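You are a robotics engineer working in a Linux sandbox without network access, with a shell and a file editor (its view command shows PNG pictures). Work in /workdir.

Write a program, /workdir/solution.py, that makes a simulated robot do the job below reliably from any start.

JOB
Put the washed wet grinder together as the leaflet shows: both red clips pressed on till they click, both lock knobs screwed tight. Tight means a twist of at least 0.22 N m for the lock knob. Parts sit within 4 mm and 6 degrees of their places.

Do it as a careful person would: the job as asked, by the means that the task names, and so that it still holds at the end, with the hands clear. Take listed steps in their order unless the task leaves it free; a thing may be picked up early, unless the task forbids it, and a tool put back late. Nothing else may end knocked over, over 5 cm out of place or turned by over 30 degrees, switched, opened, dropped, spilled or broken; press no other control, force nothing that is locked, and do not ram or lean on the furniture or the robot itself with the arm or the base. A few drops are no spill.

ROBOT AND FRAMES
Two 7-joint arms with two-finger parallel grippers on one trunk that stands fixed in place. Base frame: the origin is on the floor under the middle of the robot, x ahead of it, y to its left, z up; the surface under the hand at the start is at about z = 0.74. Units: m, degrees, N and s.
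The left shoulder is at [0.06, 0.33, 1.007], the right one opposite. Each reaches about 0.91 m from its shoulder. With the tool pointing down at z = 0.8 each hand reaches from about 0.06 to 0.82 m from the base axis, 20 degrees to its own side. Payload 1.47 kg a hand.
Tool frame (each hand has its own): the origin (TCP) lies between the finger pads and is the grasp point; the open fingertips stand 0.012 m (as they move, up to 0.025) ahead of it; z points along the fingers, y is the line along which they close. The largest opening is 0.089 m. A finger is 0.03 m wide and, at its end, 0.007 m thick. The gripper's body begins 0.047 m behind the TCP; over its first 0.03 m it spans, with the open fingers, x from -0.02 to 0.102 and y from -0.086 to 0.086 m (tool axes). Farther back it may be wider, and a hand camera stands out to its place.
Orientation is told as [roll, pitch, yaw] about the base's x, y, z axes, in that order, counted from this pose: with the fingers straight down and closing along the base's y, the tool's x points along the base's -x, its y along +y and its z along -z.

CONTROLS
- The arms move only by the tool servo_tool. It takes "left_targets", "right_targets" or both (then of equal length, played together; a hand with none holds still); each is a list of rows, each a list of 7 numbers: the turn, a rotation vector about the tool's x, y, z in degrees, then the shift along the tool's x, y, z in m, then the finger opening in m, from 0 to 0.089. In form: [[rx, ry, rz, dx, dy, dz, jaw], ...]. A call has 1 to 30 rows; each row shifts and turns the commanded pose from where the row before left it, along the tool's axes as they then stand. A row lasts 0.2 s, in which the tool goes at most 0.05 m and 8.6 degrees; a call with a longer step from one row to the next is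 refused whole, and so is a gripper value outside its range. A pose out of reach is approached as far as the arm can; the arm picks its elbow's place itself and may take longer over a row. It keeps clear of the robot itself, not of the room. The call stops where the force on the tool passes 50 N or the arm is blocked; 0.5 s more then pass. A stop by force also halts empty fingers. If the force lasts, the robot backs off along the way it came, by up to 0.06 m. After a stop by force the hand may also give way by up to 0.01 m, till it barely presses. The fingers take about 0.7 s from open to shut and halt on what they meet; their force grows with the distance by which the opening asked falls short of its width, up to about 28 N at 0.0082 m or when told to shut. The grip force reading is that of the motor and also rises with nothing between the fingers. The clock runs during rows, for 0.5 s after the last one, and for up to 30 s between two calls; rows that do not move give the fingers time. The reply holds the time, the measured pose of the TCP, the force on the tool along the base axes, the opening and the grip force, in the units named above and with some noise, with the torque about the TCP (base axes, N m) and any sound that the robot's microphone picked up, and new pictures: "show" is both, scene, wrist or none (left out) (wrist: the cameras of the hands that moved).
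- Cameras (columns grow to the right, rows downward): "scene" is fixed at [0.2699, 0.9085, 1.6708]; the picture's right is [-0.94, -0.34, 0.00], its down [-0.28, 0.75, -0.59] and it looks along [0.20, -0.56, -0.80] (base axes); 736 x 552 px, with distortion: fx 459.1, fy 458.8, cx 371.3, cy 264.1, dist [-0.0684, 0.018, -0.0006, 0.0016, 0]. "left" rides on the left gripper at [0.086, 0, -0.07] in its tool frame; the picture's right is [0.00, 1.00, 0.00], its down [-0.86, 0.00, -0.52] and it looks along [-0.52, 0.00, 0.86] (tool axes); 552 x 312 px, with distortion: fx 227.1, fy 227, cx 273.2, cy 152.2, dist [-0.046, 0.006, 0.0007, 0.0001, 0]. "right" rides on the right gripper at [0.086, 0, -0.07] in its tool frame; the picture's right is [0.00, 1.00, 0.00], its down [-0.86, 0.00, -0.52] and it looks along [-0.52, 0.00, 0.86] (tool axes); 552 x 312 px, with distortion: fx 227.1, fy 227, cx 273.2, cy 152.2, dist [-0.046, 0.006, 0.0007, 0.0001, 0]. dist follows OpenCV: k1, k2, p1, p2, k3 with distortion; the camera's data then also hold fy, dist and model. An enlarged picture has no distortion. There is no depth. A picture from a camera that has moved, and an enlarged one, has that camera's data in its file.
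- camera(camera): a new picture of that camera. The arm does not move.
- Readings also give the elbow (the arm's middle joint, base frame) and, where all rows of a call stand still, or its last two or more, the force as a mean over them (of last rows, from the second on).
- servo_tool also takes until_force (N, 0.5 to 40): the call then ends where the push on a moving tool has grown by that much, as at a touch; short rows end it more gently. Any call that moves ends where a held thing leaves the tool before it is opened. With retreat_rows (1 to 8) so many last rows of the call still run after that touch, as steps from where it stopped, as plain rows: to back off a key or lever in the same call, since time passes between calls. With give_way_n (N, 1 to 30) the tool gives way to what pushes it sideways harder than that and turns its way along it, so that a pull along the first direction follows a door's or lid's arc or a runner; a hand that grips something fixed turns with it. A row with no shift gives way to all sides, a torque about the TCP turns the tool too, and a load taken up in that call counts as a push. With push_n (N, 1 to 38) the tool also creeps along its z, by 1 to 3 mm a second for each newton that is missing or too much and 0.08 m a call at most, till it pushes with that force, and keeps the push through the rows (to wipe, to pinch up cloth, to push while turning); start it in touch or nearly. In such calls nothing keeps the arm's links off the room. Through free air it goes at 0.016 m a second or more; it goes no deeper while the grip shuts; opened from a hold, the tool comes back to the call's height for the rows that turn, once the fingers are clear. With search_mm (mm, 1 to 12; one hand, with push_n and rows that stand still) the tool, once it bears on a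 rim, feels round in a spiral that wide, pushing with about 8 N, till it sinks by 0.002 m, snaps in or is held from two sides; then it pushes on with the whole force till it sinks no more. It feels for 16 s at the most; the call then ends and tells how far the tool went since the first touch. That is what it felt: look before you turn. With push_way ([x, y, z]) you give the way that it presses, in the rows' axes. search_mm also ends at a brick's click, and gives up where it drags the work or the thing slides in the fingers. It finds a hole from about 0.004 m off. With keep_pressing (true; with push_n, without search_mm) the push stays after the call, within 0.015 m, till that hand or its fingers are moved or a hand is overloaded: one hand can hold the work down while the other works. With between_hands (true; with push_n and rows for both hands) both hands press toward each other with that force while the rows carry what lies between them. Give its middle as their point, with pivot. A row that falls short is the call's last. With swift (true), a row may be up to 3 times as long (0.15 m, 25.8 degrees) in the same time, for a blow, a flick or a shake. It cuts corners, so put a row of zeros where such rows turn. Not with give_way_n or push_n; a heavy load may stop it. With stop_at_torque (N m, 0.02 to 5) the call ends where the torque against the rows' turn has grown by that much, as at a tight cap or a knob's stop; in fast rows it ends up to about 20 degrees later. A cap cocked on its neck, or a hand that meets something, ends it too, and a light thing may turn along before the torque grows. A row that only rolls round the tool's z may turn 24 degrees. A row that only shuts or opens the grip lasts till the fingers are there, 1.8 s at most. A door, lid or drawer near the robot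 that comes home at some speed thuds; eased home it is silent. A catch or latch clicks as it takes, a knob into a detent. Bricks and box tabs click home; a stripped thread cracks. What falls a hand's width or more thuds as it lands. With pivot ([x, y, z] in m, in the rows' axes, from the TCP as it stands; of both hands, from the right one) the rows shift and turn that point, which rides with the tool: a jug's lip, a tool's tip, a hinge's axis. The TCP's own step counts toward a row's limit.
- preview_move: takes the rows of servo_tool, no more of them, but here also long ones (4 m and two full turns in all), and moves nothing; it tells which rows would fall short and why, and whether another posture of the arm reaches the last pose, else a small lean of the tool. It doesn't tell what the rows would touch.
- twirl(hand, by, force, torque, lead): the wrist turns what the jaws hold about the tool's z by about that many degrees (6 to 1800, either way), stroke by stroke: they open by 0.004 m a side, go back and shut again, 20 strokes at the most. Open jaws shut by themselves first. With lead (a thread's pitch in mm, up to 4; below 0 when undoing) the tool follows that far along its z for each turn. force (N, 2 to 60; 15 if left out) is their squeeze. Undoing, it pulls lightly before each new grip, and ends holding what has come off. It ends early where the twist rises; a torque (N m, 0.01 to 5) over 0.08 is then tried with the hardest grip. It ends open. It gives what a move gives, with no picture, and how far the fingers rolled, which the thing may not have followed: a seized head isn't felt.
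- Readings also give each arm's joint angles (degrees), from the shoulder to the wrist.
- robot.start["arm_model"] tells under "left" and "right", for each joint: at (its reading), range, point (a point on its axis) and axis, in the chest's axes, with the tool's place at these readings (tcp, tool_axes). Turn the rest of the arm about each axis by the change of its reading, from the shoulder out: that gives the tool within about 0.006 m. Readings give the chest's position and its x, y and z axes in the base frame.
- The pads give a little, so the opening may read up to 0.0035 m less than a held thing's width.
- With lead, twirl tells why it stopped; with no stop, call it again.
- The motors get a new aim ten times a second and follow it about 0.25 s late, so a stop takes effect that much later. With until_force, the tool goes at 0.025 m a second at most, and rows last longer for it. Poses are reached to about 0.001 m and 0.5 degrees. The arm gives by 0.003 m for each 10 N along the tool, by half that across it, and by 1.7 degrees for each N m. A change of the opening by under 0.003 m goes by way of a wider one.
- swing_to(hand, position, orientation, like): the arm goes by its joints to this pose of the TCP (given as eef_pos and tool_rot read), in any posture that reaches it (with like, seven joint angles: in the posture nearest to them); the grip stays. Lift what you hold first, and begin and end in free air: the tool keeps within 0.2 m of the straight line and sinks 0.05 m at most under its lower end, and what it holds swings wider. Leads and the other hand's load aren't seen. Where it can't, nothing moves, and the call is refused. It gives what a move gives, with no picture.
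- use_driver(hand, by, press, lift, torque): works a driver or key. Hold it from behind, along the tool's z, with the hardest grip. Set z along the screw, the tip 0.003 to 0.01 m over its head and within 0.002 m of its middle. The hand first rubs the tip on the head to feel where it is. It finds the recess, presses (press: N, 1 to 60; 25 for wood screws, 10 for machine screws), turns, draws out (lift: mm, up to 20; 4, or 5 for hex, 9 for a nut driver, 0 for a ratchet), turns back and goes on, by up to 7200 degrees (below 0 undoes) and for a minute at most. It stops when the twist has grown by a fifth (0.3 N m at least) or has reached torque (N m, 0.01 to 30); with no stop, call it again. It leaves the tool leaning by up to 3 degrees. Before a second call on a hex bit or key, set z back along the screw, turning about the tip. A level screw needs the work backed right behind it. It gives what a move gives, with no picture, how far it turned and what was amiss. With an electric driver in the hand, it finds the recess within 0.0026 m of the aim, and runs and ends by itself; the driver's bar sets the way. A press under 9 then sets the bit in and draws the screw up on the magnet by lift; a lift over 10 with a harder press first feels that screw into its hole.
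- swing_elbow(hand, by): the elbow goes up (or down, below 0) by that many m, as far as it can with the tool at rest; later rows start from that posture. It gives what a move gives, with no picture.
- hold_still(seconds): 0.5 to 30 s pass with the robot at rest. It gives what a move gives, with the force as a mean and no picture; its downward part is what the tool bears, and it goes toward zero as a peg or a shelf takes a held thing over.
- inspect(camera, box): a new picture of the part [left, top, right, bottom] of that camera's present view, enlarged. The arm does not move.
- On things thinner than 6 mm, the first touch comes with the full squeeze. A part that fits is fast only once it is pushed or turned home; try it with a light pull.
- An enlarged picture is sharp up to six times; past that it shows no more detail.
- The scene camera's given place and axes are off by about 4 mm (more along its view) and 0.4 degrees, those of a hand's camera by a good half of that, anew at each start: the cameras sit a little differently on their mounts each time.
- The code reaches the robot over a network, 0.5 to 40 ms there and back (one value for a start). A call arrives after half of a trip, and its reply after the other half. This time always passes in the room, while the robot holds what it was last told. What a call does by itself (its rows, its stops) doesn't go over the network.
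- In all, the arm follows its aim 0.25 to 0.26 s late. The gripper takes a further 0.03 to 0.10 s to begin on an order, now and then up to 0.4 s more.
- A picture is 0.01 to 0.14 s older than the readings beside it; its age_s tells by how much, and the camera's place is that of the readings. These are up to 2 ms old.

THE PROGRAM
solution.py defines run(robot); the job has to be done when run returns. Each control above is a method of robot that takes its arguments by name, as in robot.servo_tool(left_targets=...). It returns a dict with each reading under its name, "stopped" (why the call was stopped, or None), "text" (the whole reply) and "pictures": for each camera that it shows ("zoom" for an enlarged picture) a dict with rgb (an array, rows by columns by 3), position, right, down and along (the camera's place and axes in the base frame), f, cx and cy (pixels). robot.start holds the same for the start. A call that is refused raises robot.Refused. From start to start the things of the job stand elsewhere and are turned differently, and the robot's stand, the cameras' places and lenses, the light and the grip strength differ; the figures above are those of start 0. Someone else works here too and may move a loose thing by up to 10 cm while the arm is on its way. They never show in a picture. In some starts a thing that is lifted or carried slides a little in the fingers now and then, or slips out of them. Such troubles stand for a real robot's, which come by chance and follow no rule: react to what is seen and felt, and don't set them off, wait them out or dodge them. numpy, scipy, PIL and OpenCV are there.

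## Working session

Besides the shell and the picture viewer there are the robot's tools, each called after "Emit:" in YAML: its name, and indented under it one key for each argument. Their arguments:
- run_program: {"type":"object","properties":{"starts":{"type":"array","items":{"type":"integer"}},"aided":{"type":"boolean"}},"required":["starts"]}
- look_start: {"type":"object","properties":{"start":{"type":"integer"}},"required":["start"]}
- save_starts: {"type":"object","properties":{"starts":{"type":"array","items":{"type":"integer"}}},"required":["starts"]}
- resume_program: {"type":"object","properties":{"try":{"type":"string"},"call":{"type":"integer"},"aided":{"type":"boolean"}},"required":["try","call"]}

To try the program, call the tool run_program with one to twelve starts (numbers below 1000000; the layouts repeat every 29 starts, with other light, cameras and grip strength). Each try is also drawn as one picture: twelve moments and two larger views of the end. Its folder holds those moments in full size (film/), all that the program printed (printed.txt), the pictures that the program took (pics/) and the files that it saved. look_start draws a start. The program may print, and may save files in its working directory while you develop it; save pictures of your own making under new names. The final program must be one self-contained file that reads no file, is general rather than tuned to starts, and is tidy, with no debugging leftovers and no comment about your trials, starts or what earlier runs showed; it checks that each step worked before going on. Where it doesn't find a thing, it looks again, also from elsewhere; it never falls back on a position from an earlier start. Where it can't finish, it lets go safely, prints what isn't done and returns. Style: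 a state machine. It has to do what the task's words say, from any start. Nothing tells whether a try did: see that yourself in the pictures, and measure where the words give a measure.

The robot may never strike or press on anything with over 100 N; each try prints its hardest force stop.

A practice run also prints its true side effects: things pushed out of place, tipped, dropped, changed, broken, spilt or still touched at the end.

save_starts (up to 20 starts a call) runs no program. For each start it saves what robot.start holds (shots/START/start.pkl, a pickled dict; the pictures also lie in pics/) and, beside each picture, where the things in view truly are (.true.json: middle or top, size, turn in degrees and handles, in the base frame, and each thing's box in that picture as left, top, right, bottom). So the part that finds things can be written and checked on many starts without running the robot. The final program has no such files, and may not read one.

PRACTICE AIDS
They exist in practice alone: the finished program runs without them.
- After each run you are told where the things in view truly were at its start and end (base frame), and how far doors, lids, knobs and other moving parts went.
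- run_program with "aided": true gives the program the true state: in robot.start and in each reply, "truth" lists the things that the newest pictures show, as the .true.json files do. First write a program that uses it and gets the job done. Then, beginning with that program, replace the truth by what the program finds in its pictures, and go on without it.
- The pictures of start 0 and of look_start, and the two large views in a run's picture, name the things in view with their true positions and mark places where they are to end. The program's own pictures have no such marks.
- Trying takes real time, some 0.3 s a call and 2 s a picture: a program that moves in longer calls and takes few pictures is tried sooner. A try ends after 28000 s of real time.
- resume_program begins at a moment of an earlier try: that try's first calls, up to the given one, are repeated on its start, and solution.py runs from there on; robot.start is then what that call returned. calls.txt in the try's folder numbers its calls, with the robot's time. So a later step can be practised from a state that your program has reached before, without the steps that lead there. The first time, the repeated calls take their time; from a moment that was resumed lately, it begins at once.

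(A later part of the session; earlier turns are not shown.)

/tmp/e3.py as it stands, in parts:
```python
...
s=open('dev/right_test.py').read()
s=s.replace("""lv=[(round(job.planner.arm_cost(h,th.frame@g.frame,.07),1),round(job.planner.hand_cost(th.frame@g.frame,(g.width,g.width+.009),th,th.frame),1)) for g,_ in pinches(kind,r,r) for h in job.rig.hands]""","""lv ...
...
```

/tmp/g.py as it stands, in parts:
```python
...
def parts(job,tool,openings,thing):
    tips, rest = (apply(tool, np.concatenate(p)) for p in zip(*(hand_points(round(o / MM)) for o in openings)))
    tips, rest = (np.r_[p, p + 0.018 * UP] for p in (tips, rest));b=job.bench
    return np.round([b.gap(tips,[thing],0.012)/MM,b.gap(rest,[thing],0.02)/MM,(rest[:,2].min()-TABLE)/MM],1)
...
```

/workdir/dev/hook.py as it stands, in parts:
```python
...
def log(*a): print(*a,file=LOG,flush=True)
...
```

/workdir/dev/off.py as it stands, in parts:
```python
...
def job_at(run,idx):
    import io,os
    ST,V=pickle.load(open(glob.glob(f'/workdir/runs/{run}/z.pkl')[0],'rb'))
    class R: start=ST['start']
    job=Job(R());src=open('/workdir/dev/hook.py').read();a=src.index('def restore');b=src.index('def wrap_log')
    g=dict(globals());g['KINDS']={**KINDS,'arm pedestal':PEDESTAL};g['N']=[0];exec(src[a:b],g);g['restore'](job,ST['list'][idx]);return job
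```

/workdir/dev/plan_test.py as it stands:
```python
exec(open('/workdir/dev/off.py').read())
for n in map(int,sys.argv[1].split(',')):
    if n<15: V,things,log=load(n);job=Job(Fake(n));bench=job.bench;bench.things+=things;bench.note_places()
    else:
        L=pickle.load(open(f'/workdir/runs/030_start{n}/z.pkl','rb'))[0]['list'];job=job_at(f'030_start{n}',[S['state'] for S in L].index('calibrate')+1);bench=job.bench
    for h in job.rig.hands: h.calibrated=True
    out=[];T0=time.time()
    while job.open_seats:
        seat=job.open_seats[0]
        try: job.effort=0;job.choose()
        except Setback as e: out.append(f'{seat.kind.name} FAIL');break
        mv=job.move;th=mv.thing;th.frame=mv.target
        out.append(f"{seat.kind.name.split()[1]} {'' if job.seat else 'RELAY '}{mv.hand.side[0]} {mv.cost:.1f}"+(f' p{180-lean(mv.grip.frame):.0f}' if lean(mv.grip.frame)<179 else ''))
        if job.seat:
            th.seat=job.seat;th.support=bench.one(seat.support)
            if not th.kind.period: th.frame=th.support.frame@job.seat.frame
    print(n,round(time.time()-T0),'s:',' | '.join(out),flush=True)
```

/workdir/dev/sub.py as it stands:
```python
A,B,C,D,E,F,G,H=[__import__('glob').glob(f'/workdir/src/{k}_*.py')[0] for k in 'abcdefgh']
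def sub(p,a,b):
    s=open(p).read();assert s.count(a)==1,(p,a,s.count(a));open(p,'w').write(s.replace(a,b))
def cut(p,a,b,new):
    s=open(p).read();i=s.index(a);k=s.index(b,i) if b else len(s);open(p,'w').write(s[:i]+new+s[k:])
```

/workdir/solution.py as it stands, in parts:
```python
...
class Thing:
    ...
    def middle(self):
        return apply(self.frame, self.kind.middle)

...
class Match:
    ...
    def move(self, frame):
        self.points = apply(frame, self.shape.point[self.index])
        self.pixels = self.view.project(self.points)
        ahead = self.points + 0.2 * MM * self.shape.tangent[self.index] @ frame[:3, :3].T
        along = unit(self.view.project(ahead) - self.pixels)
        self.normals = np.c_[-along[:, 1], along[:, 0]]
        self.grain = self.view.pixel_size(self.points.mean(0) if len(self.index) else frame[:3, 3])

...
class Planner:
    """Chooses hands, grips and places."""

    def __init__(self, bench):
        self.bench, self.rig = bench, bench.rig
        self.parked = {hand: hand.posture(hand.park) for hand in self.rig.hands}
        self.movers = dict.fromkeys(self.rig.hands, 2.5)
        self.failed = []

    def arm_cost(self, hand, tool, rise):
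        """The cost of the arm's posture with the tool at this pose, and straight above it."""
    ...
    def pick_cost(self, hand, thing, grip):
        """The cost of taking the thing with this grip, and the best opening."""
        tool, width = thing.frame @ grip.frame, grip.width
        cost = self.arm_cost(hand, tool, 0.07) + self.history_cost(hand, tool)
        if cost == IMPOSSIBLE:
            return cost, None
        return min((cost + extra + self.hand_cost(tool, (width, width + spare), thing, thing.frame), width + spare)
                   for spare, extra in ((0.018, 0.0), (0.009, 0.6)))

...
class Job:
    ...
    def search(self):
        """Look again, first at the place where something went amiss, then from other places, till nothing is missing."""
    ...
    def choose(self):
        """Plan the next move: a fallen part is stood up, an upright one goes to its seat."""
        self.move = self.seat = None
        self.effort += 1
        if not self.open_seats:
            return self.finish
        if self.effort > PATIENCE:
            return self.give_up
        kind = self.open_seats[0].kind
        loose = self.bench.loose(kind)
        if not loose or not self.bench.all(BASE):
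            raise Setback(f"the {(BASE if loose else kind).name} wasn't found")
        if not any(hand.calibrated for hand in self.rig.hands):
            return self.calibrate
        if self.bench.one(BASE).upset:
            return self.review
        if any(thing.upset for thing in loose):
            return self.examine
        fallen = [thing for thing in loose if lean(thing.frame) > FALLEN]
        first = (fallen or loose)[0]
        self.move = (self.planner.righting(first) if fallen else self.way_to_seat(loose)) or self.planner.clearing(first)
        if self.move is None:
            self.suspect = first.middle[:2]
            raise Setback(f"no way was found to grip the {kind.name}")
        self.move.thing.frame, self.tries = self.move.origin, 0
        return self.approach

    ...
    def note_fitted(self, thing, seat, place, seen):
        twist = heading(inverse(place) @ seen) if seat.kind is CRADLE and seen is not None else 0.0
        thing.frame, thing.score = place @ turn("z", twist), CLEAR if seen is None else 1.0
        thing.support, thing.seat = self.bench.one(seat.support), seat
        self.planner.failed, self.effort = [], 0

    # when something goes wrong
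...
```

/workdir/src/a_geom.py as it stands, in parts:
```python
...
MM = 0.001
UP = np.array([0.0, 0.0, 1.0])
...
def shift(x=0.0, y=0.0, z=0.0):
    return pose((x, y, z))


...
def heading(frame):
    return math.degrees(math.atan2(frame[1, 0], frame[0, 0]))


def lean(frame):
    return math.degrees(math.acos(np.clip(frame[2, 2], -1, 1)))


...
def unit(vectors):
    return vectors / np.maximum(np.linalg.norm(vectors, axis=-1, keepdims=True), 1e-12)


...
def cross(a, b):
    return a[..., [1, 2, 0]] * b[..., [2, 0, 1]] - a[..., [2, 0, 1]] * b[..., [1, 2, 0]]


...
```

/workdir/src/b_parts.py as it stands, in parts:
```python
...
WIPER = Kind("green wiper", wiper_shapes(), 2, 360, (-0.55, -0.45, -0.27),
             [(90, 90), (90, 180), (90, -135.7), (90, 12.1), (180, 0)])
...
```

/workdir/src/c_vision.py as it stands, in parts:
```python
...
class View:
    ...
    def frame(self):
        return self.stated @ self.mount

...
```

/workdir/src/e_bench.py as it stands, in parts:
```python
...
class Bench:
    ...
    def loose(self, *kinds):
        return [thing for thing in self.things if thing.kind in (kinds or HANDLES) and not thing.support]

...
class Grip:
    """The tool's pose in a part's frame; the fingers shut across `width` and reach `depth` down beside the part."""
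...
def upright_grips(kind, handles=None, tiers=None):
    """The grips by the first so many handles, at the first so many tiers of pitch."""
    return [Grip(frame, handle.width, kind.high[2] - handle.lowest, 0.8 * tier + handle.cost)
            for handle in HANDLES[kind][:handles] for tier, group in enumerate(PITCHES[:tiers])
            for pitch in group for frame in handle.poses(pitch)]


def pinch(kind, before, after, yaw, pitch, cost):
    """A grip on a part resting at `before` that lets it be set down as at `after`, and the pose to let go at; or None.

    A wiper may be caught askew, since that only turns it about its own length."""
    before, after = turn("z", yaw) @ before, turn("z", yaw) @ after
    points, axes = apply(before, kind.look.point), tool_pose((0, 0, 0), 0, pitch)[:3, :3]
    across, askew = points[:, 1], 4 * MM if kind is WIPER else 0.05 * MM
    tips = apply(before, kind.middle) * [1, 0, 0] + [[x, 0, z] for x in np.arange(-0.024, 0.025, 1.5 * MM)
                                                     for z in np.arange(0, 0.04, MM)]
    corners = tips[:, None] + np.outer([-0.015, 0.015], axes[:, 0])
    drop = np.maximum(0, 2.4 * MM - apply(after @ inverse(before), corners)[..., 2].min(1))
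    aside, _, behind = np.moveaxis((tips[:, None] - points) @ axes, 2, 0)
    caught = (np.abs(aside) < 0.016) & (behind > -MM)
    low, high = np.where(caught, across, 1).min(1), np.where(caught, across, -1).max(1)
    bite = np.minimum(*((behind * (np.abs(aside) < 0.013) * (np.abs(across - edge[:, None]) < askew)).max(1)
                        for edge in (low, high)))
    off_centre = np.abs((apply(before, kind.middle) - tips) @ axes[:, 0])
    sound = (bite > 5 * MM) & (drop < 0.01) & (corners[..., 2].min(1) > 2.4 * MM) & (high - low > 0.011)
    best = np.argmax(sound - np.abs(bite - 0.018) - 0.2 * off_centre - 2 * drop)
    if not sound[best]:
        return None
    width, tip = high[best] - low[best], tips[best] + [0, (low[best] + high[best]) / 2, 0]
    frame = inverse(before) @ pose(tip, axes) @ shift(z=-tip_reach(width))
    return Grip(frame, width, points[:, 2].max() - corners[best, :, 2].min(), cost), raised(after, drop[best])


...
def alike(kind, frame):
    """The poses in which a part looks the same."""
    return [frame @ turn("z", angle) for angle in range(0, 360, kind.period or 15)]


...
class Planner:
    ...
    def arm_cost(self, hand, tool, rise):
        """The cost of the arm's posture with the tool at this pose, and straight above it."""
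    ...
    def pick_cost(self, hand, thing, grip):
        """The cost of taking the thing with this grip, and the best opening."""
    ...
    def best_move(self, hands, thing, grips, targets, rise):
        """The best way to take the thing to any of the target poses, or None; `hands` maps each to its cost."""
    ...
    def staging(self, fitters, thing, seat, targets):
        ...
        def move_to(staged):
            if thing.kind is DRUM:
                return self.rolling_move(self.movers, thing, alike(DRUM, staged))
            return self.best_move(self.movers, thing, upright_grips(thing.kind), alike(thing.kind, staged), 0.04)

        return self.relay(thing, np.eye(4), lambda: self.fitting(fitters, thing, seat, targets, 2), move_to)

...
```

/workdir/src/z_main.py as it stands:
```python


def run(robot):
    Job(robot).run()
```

```bash
cd /workdir && sed -n 1,40p src/a_geom.py && cat src/d_arm.py
```

```text
import contextlib
import functools
import itertools
import math

import cv2
import numpy as np
from scipy.spatial.transform import Rotation

MM = 0.001
UP = np.array([0.0, 0.0, 1.0])
TOOL_DOWN = np.diag([-1.0, 1.0, -1.0])


# ---------------------------------------------------------------- poses (4 x 4 matrices)

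def pose(position=(0, 0, 0), axes=None):
    out = np.eye(4)
    out[:3, 3] = position
    if axes is not None:
        out[:3, :3] = axes
    return out


def shift(x=0.0, y=0.0, z=0.0):
    return pose((x, y, z))


def turn(axis, degrees):
    c, s = math.cos(math.radians(degrees)), math.sin(math.radians(degrees))
    i, j = {"x": (1, 2), "y": (2, 0), "z": (0, 1)}[axis]
    out = np.eye(4)
    out[i, i], out[i, j], out[j, i], out[j, j] = c, -s, s, c
    return out


def inverse(frame):
    return pose(-frame[:3, :3].T @ frame[:3, 3], frame[:3, :3].T)




# ---------------------------------------------------------------- the arms

WIDE = 0.089
CAMERA = pose((0.0856, 0, -0.07), np.array([[0, 1, 0], [-0.8558, 0, -0.5173], [-0.5173, 0, 0.8558]]).T)
REACH = 0.645
SHORT = "the arm fell short"


class Setback(Exception):
    """Something didn't go as it should."""


class Refusal(Setback):
    """The robot refused a call, and nothing moved."""


class Hand:
    """One arm: its readings, its kinematics and its moves."""

    def __init__(self, rig, side):
        self.rig, self.side = rig, side
        start = rig.robot.start
        model = start["arm_model"][side]
        chest = pose(start["chest position"], np.array(start["chest axes"]).T)
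        self.home = np.radians(model["at"])
        self.limits = np.radians(model["range"])
        self.pivots = apply(chest, model["point"])
        self.axes = unit(np.array(model["axis"]) @ chest[:3, :3].T)
        self.crosses = np.array([np.cross(np.eye(3), axis) for axis in self.axes])
        self.rest = chest @ pose(model["tcp"], Rotation.from_matrix(np.array(model["tool_axes"]).T).as_matrix())
        self.shoulder = self.pivots[1]
        self.mount = np.eye(4)
        self.jaw = WIDE
        self.bias = np.zeros(3)
        self.load = None
        self.calibrated = False
        self.park = tool_pose((0.33, 0.55, TABLE + 0.36) if side == "left" else (0.33, -0.38, TABLE + 0.4), 180)
        self.command = np.eye(4)
        self.lens = self.as_view(start["pictures"][side])
        self.command = self.tool

    # readings

    def reading(self, name):
        return self.rig.reply[f"{self.side}_{name}"]

    @property
    def tool(self):
        roll, pitch, yaw = self.reading("tool_rot")
        return tool_pose(self.reading("eef_pos") + self.bias, yaw, pitch, roll)

    @property
    def joints(self):
        return np.radians(self.reading("joint angles"))

    @property
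    def width(self):
        return self.reading("grip_width")

    @property
    def force(self):
        return np.array(self.reading("contact_force"))

    def is_at(self, goal):
        return distance(self.tool, goal) < 0.006 and angle_between(self.tool, goal) < 2.5

    # kinematics

    def chain(self, joints):
        """The joints' pivots and axes, and the tool's pose."""
        change = (joints - self.home)[:, None, None]
        turns = np.eye(3) + np.sin(change) * self.crosses + (1 - np.cos(change)) * self.crosses @ self.crosses
        axes, offset = np.eye(3), np.zeros(3)
        pivots, directions = np.zeros((7, 3)), np.zeros((7, 3))
        for i in range(7):
            pivots[i], directions[i] = axes @ self.pivots[i] + offset, axes @ self.axes[i]
            axes = axes @ turns[i]
            offset = pivots[i] - axes @ self.pivots[i]
        return pivots, directions, pose(offset, axes) @ self.rest

    def stretch(self, joints):
        return np.linalg.norm(self.chain(joints)[0][5] - self.shoulder)

    def solve(self, goal, joints, level_elbow=False, reach=REACH):
        """The joint angles for a tool pose that are nearest to those given, with the elbow bent; or None."""
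        joints = joints.copy()
        joints[3] = max(joints[3], 0.6)
        for count in range(30):
            pivots, axes, tool = self.chain(joints)
            error = np.r_[goal[:3, 3] - tool[:3, 3], 0.25 * cv2.Rodrigues(goal[:3, :3] @ tool[:3, :3].T)[0][:, 0]]
            jacobian = np.c_[cross(axes, tool[:3, 3] - pivots), 0.25 * axes].T
            back = jacobian.T @ np.linalg.inv(jacobian @ jacobian.T + 1e-4 * np.eye(6))
            untwist = -joints[2] * np.eye(7)[2] * (level_elbow and count < 15)
            swivel = untwist - back @ (jacobian @ untwist)
            if np.linalg.norm(error) < 1e-3 and np.abs(swivel).max() < 0.02:
                free = (joints[:6] > self.limits[:6, 0] + 0.1) & (joints[:6] < self.limits[:6, 1] - 0.1)
                return joints if free.all() and np.linalg.norm(pivots[5] - self.shoulder) < reach else None
            step = back @ error + swivel
            joints += step * min(1.0, 0.5 / np.abs(step).max())
        return None

    def posture(self, goal):
        """Joint angles for a tool pose with the elbow up, or None."""
        x, y, z = goal[:3, 3] - 0.247 * goal[:3, 2] - self.shoulder
        if math.hypot(x, y, z) > 0.73:
            return None
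        joints = np.array([math.atan2(y, x) * self.axes[0, 2], 0.3, 0.0, 1.2, 0.0, 0.9, 0.0])
        _, axes, tool = self.chain(joints)
        joints[6] = math.atan2(cross(tool[:3, 0], goal[:3, 0]) @ axes[6], tool[:3, 0] @ goal[:3, 0])
        joints = self.solve(goal, joints, level_elbow=True)
        if joints is None:
            return None
        joints[6] = wrap(joints[6], 2 * np.pi)
        return joints if abs(joints[6]) < math.radians(160) else None

    def plain_postures(self, height):
        """Pairs of a pose, at that height with the tool pointing down, and its joint angles; the nearest come first."""
        x, y, _ = self.tool[:3, 3] - self.shoulder
        ahead = shift(*self.shoulder[:2]) @ turn("z", math.degrees(math.atan2(y, x)))
        goals = [ahead @ tool_pose((radius, 0, height), spin) for radius in (0.46, 0.34) for spin in (90, 180, 270)]
        pairs = [(goal, joints) for goal in goals if (joints := self.posture(goal)) is not None]
        return sorted(pairs, key=lambda pair: np.linalg.norm(pair[1] - self.joints))

    def above(self, frame, height):
        """The pose lifted by that much; where the arm is too short for it, the tool leans outward."""
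        x, y, _ = frame[:3, 3] - self.shoulder
        for angle in np.radians(range(0, 25, 4)):
            lifted = pose(frame[:3, 3] + height * UP, rotation(angle * unit(np.array([y, -x, 0]))) @ frame[:3, :3])
            joints = self.posture(lifted)
            if joints is not None and self.stretch(joints) < REACH - 0.01:
                return lifted
        return raised(frame, height)

    def levelled(self, joints):
        """The same tool pose with the elbow up; None if the elbow is about there, or the wrist can't turn that far."""
        pivots, _, tool = self.chain(joints)
        level = self.solve(tool, joints, level_elbow=True) if abs(joints[2]) < 1.2 else None
        if level is None:
            level = self.posture(tool)
        if level is None or abs(level[6]) > math.radians(168):
            return None
        return level if np.linalg.norm(self.chain(level)[0][3] - pivots[3]) > 0.05 else None

    def links(self, joints):
        """Points along the middle of the arm, from the elbow to the gripper."""
        pivots, axes, tool = self.chain(joints)
        knee = apply(tool, [0, 0, -0.247])
        lines = [(pivots[2], pivots[3], 2), (pivots[3], pivots[5], 10), (pivots[5], knee, 3),
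                 (knee, apply(tool, [0, 0, -0.19]), 3)]
        lines += [(pivots[i] - 0.03 * axes[i], pivots[i] + 0.03 * axes[i], 2) for i in (3, 5)]
        return np.concatenate([np.linspace(a, b, count) for a, b, count in lines])

    def outline(self, joints):
        """Like links, with the upper arm, the gripper and its camera."""
        pivots, _, tool = self.chain(joints)
        gripper = [[0, 0, -0.12], [0, 0.035, -0.05], [0, -0.035, -0.05], [0, 0, -0.02], [0.055, 0, -0.09]]
        return np.r_[np.linspace(self.shoulder, pivots[2], 6), self.links(joints), apply(tool, gripper)]

    def sweep(self, goal, goal_joints, bulge, level):
        """Poses from the present one to the goal, round the shoulder, the wrist turning the way its range allows.

        The tool's lean goes round with the wrist, which keeps a load `level`, or else with the arm."""
        ends = []
        for frame, joints in ((self.tool, self.joints), (goal, goal_joints)):
            x, y, z = frame[:3, 3] - self.shoulder
            tilt = unit(cross(-UP, frame[:3, 2])) * (180 - lean(frame))
            bearing, yaw = math.atan2(y, x), heading(rotation(-np.radians(tilt)) @ frame[:3, :3] @ TOOL_DOWN)
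            pivots = self.chain(joints)[0]
            forearm = pivots[5] - pivots[3]
            spin = math.degrees(math.atan2(forearm[1], forearm[0]) + joints[6] * self.axes[6, 2]) + 180
            tilt = apply(turn("z", -(yaw if level else math.degrees(bearing))), tilt)
            ends.append(np.array([math.hypot(x, y), bearing, z, spin + wrap(yaw - spin), *tilt]))
        first, change = ends[0], ends[1] - ends[0]
        length = math.hypot(change[0], (first[0] + change[0] / 2) * change[1], change[2], 2 * bulge)
        poses = []
        for share in np.linspace(0, 1, 2 + int(max(length / 0.02, np.abs(change[3:]).sum() / 10))):
            radius, bearing, z, yaw, *tilt = first + share * change
            radius += bulge * math.sin(math.pi * share)
            tilt = apply(turn("z", yaw if level else math.degrees(bearing)), np.radians(tilt))
            position = self.shoulder + [radius * math.cos(bearing), radius * math.sin(bearing), z]
            poses.append(pose(position, rotation(tilt)) @ tool_pose((0, 0, 0), yaw))
        return poses

    # moves

    def servo(self, rows, **options):
        """Play rows. The joints land a little beside the commanded pose, so that pose is tracked by a running mean."""
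        rows = [[float(value) for value in row] for row in rows]
        reply = self.rig.call("servo_tool", **{f"{self.side}_targets": rows}, **options)
        for row in rows:
            self.command = self.command @ pose(row[3:6], rotation(np.radians(row[:3])))
        if reply["stopped"] or distance(self.command, self.tool) > 3 * MM or angle_between(self.command, self.tool) > 1:
            self.command = self.tool
        elif np.any(np.array(rows)[:, :6]):
            self.command = between(self.command, self.tool, 0.3)
        return reply

    def use(self, control, **arguments):
        reply = self.rig.call(control, hand=self.side, **arguments)
        self.command = self.tool
        return reply

    def rows_along(self, poses, pace, spin=8.0):
        """Rows through the poses from the present one; `pace` is the longest step, eased at both ends."""
        poses = [self.command] + list(poses)
        costs = [max(distance(a, b) / pace, angle_between(a, b) / spin, 1e-6) for a, b in zip(poses, poses[1:])]
        marks = np.r_[0, np.cumsum(costs)]
        steps = np.ones(max(1, math.ceil(marks[-1])))
        if pace > 0.012 and len(steps) > 1:
            steps = np.r_[0.5, np.ones(max(0, math.ceil(marks[-1] - 1.25))), 0.55, 0.2]
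        rows, last = [], poses[0]
        for mark in np.cumsum(steps) / steps.sum() * marks[-1]:
            i = min(int(np.searchsorted(marks, mark)), len(poses) - 1)
            here = between(poses[i - 1], poses[i], (mark - marks[i - 1]) / costs[i - 1])
            step, last = inverse(last) @ here, here
            rows.append([*np.degrees(rotation_vector(step)), *step[:3, 3], self.jaw])
        return rows

    def follow(self, poses, pace=0.045, spin=8.0, **options):
        """Go through the poses; tells why the move ended early, or None."""
        rows = self.rows_along(poses, pace, spin)
        for first in range(0, len(rows), 30):
            reply = self.servo(rows[first:first + 30], **options)
            if reply["stopped"] or "out of reach" in reply["text"]:
                return reply["stopped"] or SHORT
        return None

    def go(self, poses, pace=0.045, spin=8.0, **options):
        stopped = self.follow(poses, pace, spin, **options)
        if stopped:
            raise Setback(stopped)

    def feel(self, poses, pace, force):
        """Go through the poses till something is touched; tells whether it was."""
        stopped = self.follow(poses, pace, until_force=force)
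        if stopped and "force" not in stopped:
            raise Setback(stopped)
        return bool(stopped)

    def press_down(self, force, rows, **options):
        way = [float(value) for value in -self.tool[2, :3]]
        self.servo([[0] * 6 + [self.jaw]] * rows, push_n=force, push_way=way, **options)
        self.command = self.tool

    def wait(self, rows=1):
        self.servo([[0] * 6 + [self.jaw]] * rows)

    def raise_elbow(self):
        if self.levelled(self.joints) is not None:
            self.use("swing_elbow", by=0.15)

    def swing(self, goal, joints):
        """Go by the joints to a plain posture."""
        self.use("swing_to", position=(goal[:3, 3] - self.bias).tolist(), like=np.degrees(joints).tolist(),
                 orientation=[0.0, 0.0, wrap(heading(goal) + 180)])

    def set_jaw(self, opening):
        self.jaw = float(np.clip(opening, 0, WIDE))
        return self.servo([[0] * 6 + [self.jaw]])

    # the camera

    def aim(self, point, range_, spin, outward):
        """The tool pose from which the camera looks straight at the point; the tool leans `outward` of the shoulder."""
        x, y, _ = point - self.shoulder
        frame = turn("z", math.degrees(math.atan2(y, x))) @ turn("y", -outward) @ tool_pose((0, 0, 0), spin)
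        return shift(*(point - apply(frame @ CAMERA, [0, 0, range_]))) @ frame

    def as_view(self, picture):
        view = View(picture, self.mount)
        view.tool = view.stated @ inverse(CAMERA)
        change = view.tool[:3, 3] - self.tool[:3, 3]
        self.bias, self.command = self.bias + change, shift(*change) @ self.command
        view.screens = [(finger_shape(self.width, 1.2), view.tool)]
        return view

    def picture(self):
        return self.as_view(self.rig.call("camera", camera=self.side)["pictures"][self.side])

    def close_up(self, points):
        """An enlarged picture of the points, or None if they are out of view."""
        lens = self.lens
        local = apply(inverse(self.tool @ CAMERA @ self.mount), points)
        pixels = np.stack(lens.pixels(*local[local[:, 2] > 0.02].T), -1)
        if not len(pixels):
            return None
        size = np.array([lens.width, lens.height])
        low, high = np.clip(pixels.min(0), 0, size), np.clip(pixels.max(0), 0, size)
        if (high - low).min() < 3:
            return None
        half = size / 2 * np.clip(((high - low) / size).max(), 1 / 6, 1)
        centre = np.clip((low + high) / 2, half, size - half)
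        box = [int(value) for value in np.round(np.r_[centre - half, centre + half])]
        return self.as_view(self.rig.call("inspect", camera=self.side, box=box)["pictures"]["zoom"])


class Rig:
    """The robot, with its latest readings."""

    def __init__(self, robot):
        self.robot, self.reply, self.sounds = robot, robot.start, []
        self.hands = self.left, self.right = Hand(self, "left"), Hand(self, "right")

    def other(self, hand):
        return self.right if hand is self.left else self.left

    def call(self, control, **arguments):
        try:
            reply = getattr(self.robot, control)(**arguments)
        except self.robot.Refused as refusal:
            raise Refusal(f"{control} was refused: {refusal}") from refusal
        self.reply = {**self.reply, **reply}
        self.sounds += [line for line in reply["text"].splitlines() if line.startswith("heard")]
        return reply
```

```bash
cd /workdir && export OMP_NUM_THREADS=1 OPENBLAS_NUM_THREADS=1 && python - <<'E'
exec(open('dev/sub.py').read())
sub(E,'''    """Chooses hands, grips and places."""
''','''    """Chooses hands, grips and places; once a part has proved `cramped`, the fingers may open only just round it."""
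''')
sub(E,"""        self.failed = []
""","""        self.failed, self.cramped = [], False
""")
sub(E,"""                   for spare, extra in ((0.018, 0.0), (0.009, 0.6)))""","""                   for spare, extra in ((0.018, 0.0), (0.009, 0.6), (0.005, 4.0))[:2 + self.cramped])""")
sub(H,"""            self.suspect = first.middle[:2]
""","""            self.suspect, self.planner.cramped = first.middle[:2], True
""")
sub(H,"""        self.planner.failed, self.effort = [], 0
""","""        self.planner.failed, self.planner.cramped, self.effort = [], False, 0
""")
E
cat > /tmp/c.py <<'E'
exec(open('/workdir/dev/off.py').read())
import re
def idx(run,pat):
    last=None
    for l in open(f'/workdir/runs/{run}/log.txt'):
        if l.startswith('=='): last=int(re.search(r'#(\d+)',l)[1])
        if pat in l: return last
for run in ('034_start1','034_start2'):
    i=idx(run,'no way was found');job=job_at(run,i)
    for k in range(2):
        t=time.time()
        try: print(run,job.choose().__name__,job.move.cost,job.move.opening-job.move.grip.width,job.seat,time.time()-t);break
        except Setback as e: print(run,e,time.time()-t)
E
timeout 400 python /tmp/c.py; timeout 100 python dev/plan_test.py 0,7 | cut -c1-260; python dev/build.py --final; python -m pyflakes solution.py; python -c "
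import ast;s=open('solution.py').read();ast.parse(s);print(len(s.splitlines()),max(map(len,s.splitlines())))"; grep -n "open(\|pickle\|truth\|print(\|# " solution.py | head -60
```

```text
034_start1 no way was found to grip the green wiper 16.86680006980896
034_start1 no way was found to grip the green wiper 18.671881437301636
034_start2 no way was found to grip the white bush 1.6677443981170654
034_start2 no way was found to grip the white bush 1.5566351413726807
0 14 s: coupler l 1.8 | drum l 0.7 | bush l 5.0 | cradle l 0.2 | stone r 4.0 | stone RELAY r 5.1 | stone l 2.5 | clip l 3.9 p12 | clip RELAY r 8.1 p12 | clip l 3.0 p12 | wiper l 1.5 | wiper l 2.8 | lid l 0.3 | arm r 1.5 | knob l 0.6 | knob r 2.5
7 21 s: coupler RELAY r 12.9 p44 | coupler l 2.5 | drum l 0.4 | bush l 9.4 p24 | cradle l 0.0 | stone r 5.8 | stone RELAY r 5.4 | stone l 2.6 | clip r 3.8 | clip l 6.5 p24 | wiper l 1.6 | wiper RELAY l 7.8 | wiper l 5.1 p12 | lid l 0.3 | arm l 0.0 | knob l 0.7
2536 129
15:# ---------------------------------------------------------------- poses (4 x 4 matrices)
94:# ---------------------------------------------------------------- shapes (built in mm, kept in m)
205:# ---------------------------------------------------------------- the parts (mm, origin under the middle)
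423:# ---------------------------------------------------------------- the hand (tool frame)
466:# ---------------------------------------------------------------- pictures
858:# ---------------------------------------------------------------- the arms
899:    # readings
924:    # kinematics
1041:    # moves
1118:    # the camera
1174:# ---------------------------------------------------------------- room to move
1386:# ---------------------------------------------------------------- grips
1417:HANDLES = {  # the first one serves for fitting the part, the others only for moving it
1484:# ---------------------------------------------------------------- planning
1709:# ---------------------------------------------------------------- the leaflet's steps
1739:# ---------------------------------------------------------------- finding and measuring
1815:    # finding
1971:    # measuring
2074:# ---------------------------------------------------------------- the job
2112:            print(f"{state.__name__}: {setback}")
2116:    # finding the parts
2224:    # taking a part
2296:    # putting it in place
2457:    # when something goes wrong
2517:        print("Not done: " + ", ".join(undone) if undone else "The grinder is put together.")
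2519:            print("Felt to go home but not seen there: " + ", ".join(unseen))
python3.13: No module named pyflakes
```

```bash
cd /workdir && export OMP_NUM_THREADS=1 OPENBLAS_NUM_THREADS=1 && cat > /tmp/c2.py <<'E'
__name__='x'
exec(open('/tmp/g.py').read())
run='034_start1';i=idx(run,'no way was found');job=job_at(run,i);th=job.bench.loose(WIPER)[-1];print(th.middle,lean(th.frame),heading(th.frame),[ (t.middle,lean(t.frame)) for t in job.bench.loose(WIPER)])
job.planner.cramped=True
for g in upright_grips(WIPER):
    T=th.frame@g.frame;p=parts(job,T,(g.width,g.width+.005),th)
    print(f'w{g.width/MM:.0f} z{T[:3,2].round(1)} x{T[:3,0].round(1)}',p,[round(job.planner.arm_cost(h,T,.07),1) for h in job.rig.hands],[job.planner.pick_cost(h,th,g)[0] for h in job.rig.hands])
E
timeout 300 python /tmp/c2.py; grep -n "def hand_points" -B22 -A18 src/b_parts.py
```

```text
[0.42463007 0.36991418 0.762     ] 0.0 88.55439518745222 [(array([0.42463007, 0.36991418, 0.762     ]), 0.0)]
w18 z[ 0. -0. -1.] x[ 1. -0.  0.] [ -9.6 -20.4  59. ] [inf, inf] [inf, inf]
w18 z[ 0. -0. -1.] x[-1.  0. -0.] [ -9.6 -20.4  59. ] [inf, inf] [inf, inf]
w18 z[ 0.2 -0.  -1. ] x[ 1.  -0.   0.2] [ -9.6 -20.   58.4] [inf, inf] [inf, inf]
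w18 z[-0.2  0.  -1. ] x[-1.   0.   0.2] [ -9.7 -21.   58.4] [inf, inf] [inf, inf]
w18 z[-0.2  0.  -1. ] x[ 1.  -0.  -0.2] [ -9.7 -21.   58.4] [inf, inf] [inf, inf]
w18 z[ 0.2 -0.  -1. ] x[-1.   0.  -0.2] [ -9.6 -20.   58.4] [inf, inf] [inf, inf]
w18 z[ 0.4 -0.  -0.9] x[ 0.9 -0.   0.4] [ -9.5 -21.2  56. ] [inf, inf] [inf, inf]
w18 z[-0.4  0.  -0.9] x[-0.9  0.   0.4] [ -9.9 -21.2  56. ] [inf, inf] [inf, inf]
w18 z[-0.4  0.  -0.9] x[ 0.9 -0.  -0.4] [ -9.9 -21.2  56. ] [inf, inf] [inf, inf]
w18 z[ 0.4 -0.  -0.9] x[-0.9  0.  -0.4] [ -9.5 -21.2  56. ] [inf, inf] [inf, inf]
w18 z[ 0.6 -0.  -0.8] x[ 0.8 -0.   0.6] [ -9.5 -23.7  52.9] [np.float64(4.2), inf] [np.float64(inf), inf]
w18 z[-0.6  0.  -0.8] x[-0.8  0.   0.6] [-10.  -24.5  52.9] [inf, inf] [inf, inf]
w18 z[-0.6  0.  -0.8] x[ 0.8 -0.  -0.6] [-10.  -24.5  49.2] [inf, inf] [inf, inf]
w18 z[ 0.6 -0.  -0.8] x[-0.8  0.  -0.6] [ -9.5 -23.7  49.2] [inf, inf] [inf, inf]
w18 z[ 0.7 -0.  -0.7] x[ 0.7 -0.   0.7] [ -9.4 -27.1  48.7] [inf, inf] [inf, inf]
w18 z[-0.7  0.  -0.7] x[-0.7  0.   0.7] [-10.1 -27.3  48.7] [inf, inf] [inf, inf]
w18 z[-0.7  0.  -0.7] x[ 0.7 -0.  -0.7] [-10.1 -27.3  28.3] [0.0, inf] [inf, inf]
w18 z[ 0.7 -0.  -0.7] x[-0.7  0.  -0.7] [ -9.4 -27.1  28.3] [inf, inf] [inf, inf]
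w16 z[ 0. -0. -1.] x[-0. -1.  0.] [  0.8 -19.1  75.5] [inf, inf] [inf, inf]
w16 z[ 0. -0. -1.] x[ 0.  1. -0.] [ 0.8 -7.7 75.5] [inf, inf] [inf, inf]
w16 z[-0.  -0.2 -1. ] x[-0.  -1.   0.2] [  0.7 -16.   74.9] [0.0, inf] [inf, inf]
w16 z[ 0.   0.2 -1. ] x[0.  1.  0.2] [ -6.2 -18.7  74.9] [inf, inf] [inf, inf]
w16 z[ 0.   0.2 -1. ] x[-0.  -1.  -0.2] [ -6.2 -14.9  74.9] [inf, inf] [inf, inf]
w16 z[-0.  -0.2 -1. ] x[ 0.   1.  -0.2] [ 0.7 -1.2 74.9] [0.0, inf] [inf, inf]
w16 z[-0.  -0.4 -0.9] x[-0.  -0.9  0.4] [ 0.8 -6.6 72.5] [np.float64(0.2), inf] [np.float64(inf), inf]
w16 z[ 0.   0.4 -0.9] x[0.  0.9 0.4] [-12.  -21.5  72.5] [inf, inf] [inf, inf]
w16 z[ 0.   0.4 -0.9] x[-0.  -0.9 -0.4] [-12.  -20.1  72.5] [inf, inf] [inf, inf]
w16 z[-0.  -0.4 -0.9] x[ 0.   0.9 -0.4] [ 0.8 17.3 72.5] [0.0, inf] [inf, inf]
w16 z[-0.  -0.6 -0.8] x[-0.  -0.8  0.6] [-0.9 -1.3 69.4] [np.float64(0.5), inf] [np.float64(inf), inf]
w16 z[ 0.   0.6 -0.8] x[0.  0.8 0.6] [-13.6 -20.3  69.4] [inf, inf] [inf, inf]
w16 z[ 0.   0.6 -0.8] x[-0.  -0.8 -0.6] [-13.6 -18.6  65.7] [inf, inf] [inf, inf]
w16 z[-0.  -0.6 -0.8] x[ 0.   0.8 -0.6] [-0.9 20.  65.7] [0.0, inf] [inf, inf]
w16 z[-0.  -0.7 -0.7] x[-0.  -0.7  0.7] [-0.  20.  65.2] [np.float64(0.9), inf] [np.float64(inf), inf]
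w16 z[ 0.   0.7 -0.7] x[0.  0.7 0.7] [-16.2 -17.7  65.2] [inf, inf] [inf, inf]
w16 z[ 0.   0.7 -0.7] x[-0.  -0.7 -0.7] [-16.2 -39.5  44.8] [inf, inf] [inf, inf]
w16 z[-0.  -0.7 -0.7] x[ 0.   0.7 -0.7] [-0.  20.  44.8] [0.0, inf] [inf, inf]
235-        shape.box(-8 - grow, 8 + grow, side * (half + 7), side * (half + 14 + grow), tip - 40, tip - 9 + grow)
236-        shape.loft([(rectangle(-13, 13, side * (half + 3), side * knuckle_y), knuckle_z - 6),
237-                    (rectangle(-13, 13, side * (half + 3), side * knuckle_y), knuckle_z + 4),
238-                    (rectangle(-14, 14, side * (half + 3), side * (half + 19)), tip - 39)])
239-    return shape
240-
241-
242-def palm_points():
243-    shape = Shape(7)
244-    for z0, z1 in ((-75, -47), (-103, -75), (-131, -103), (-160, -131)):
245-        shape.loft([(rectangle(np.interp(z, [-160, -47], [-38, -20]), np.interp(z, [-160, -47], [38, 29]), -52, 52), z)
246-                    for z in (z0, z1)])
247-    shape.box(-57, -32, -13, 13, -120, -82)
248-    camera = shift(92 * MM, 0, -83 * MM) @ turn("y", -31)
249-    shape.box(-13, 13, -13, 13, -13, 13, frame=camera).box(-72, -13, -5, 5, -5, 5, frame=camera)
250-    return shape.point
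251-
252-
253-PALM = palm_points()
254-
255-
256-@functools.lru_cache(maxsize=None)
257:def hand_points(millimetres):
258-    """Points on the fingertips, and on the rest of the hand, at that opening."""
259-    points = finger_shape(millimetres * MM).point
260-    low = points[:, 2] > tip_reach(millimetres * MM) - 0.0385
261-    return points[low], np.r_[points[~low], PALM]
```

```bash
cd /workdir && export OMP_NUM_THREADS=1 OPENBLAS_NUM_THREADS=1 && grep -n "cramped" src/*.py && python - <<'E'
exec(open('dev/sub.py').read())
sub(E,'''    """Chooses hands, grips and places; once a part has proved `cramped`, the fingers may open only just round it."""
''','''    """Chooses hands, grips and places.

    Once a part has proved `cramped`, the fingers may open only just round it, or catch it near the pads' edge."""
''')
sub(E,'''def pinch(kind, before, after, yaw, pitch, cost):''','''def edge_grips(kind):
    """Grips that catch an upright part nearer to either edge of the pads."""
    return [Grip(shift(*aside * unit(cross(grip.frame[:3, 1], UP))) @ grip.frame, grip.width, grip.depth, grip.cost + 1.0)
            for grip in upright_grips(kind) for aside in (-6 * MM, 6 * MM)]


def pinch(kind, before, after, yaw, pitch, cost):''')
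sub(E,'''            return self.best_move(self.movers, thing, upright_grips(thing.kind), alike(thing.kind, staged), 0.04)

''','''            return self.best_move(self.movers, thing, grips, alike(thing.kind, staged), 0.04)

        grips = upright_grips(thing.kind) + (edge_grips(thing.kind) if self.cramped else [])
''')
E
timeout 400 python /tmp/c.py & timeout 100 python dev/plan_test.py 0,7 | cut -c1-260; wait; python dev/build.py --final
```

```text
src/e_bench.py:341:    """Chooses hands, grips and places; once a part has proved `cramped`, the fingers may open only just round it."""
src/e_bench.py:347:        self.failed, self.cramped = [], False
src/e_bench.py:390:                   for spare, extra in ((0.018, 0.0), (0.009, 0.6), (0.005, 4.0))[:2 + self.cramped])
src/h_job.py:134:            self.suspect, self.planner.cramped = first.middle[:2], True
src/h_job.py:384:        self.planner.failed, self.planner.cramped, self.effort = [], False, 0
034_start1 no way was found to grip the green wiper 16.270225524902344
034_start1 approach 18.643428665128443 0.017999999999999995 None 5.959021329879761
034_start2 no way was found to grip the white bush 1.3487188816070557
034_start2 no way was found to grip the white bush 1.3688981533050537
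0 14 s: coupler l 1.8 | drum l 0.7 | bush l 5.0 | cradle l 0.2 | stone r 4.0 | stone RELAY r 5.1 | stone l 2.5 | clip l 3.9 p12 | clip RELAY r 8.1 p12 | clip l 3.0 p12 | wiper l 1.5 | wiper l 2.8 | lid l 0.3 | arm r 1.5 | knob l 0.6 | knob r 2.5
7 21 s: coupler RELAY r 12.9 p44 | coupler l 2.5 | drum l 0.4 | bush l 9.4 p24 | cradle l 0.0 | stone r 5.8 | stone RELAY r 5.4 | stone l 2.6 | clip r 3.8 | clip l 6.5 p24 | wiper l 1.6 | wiper RELAY l 7.8 | wiper l 5.1 p12 | lid l 0.3 | arm l 0.0 | knob l 0.7
```

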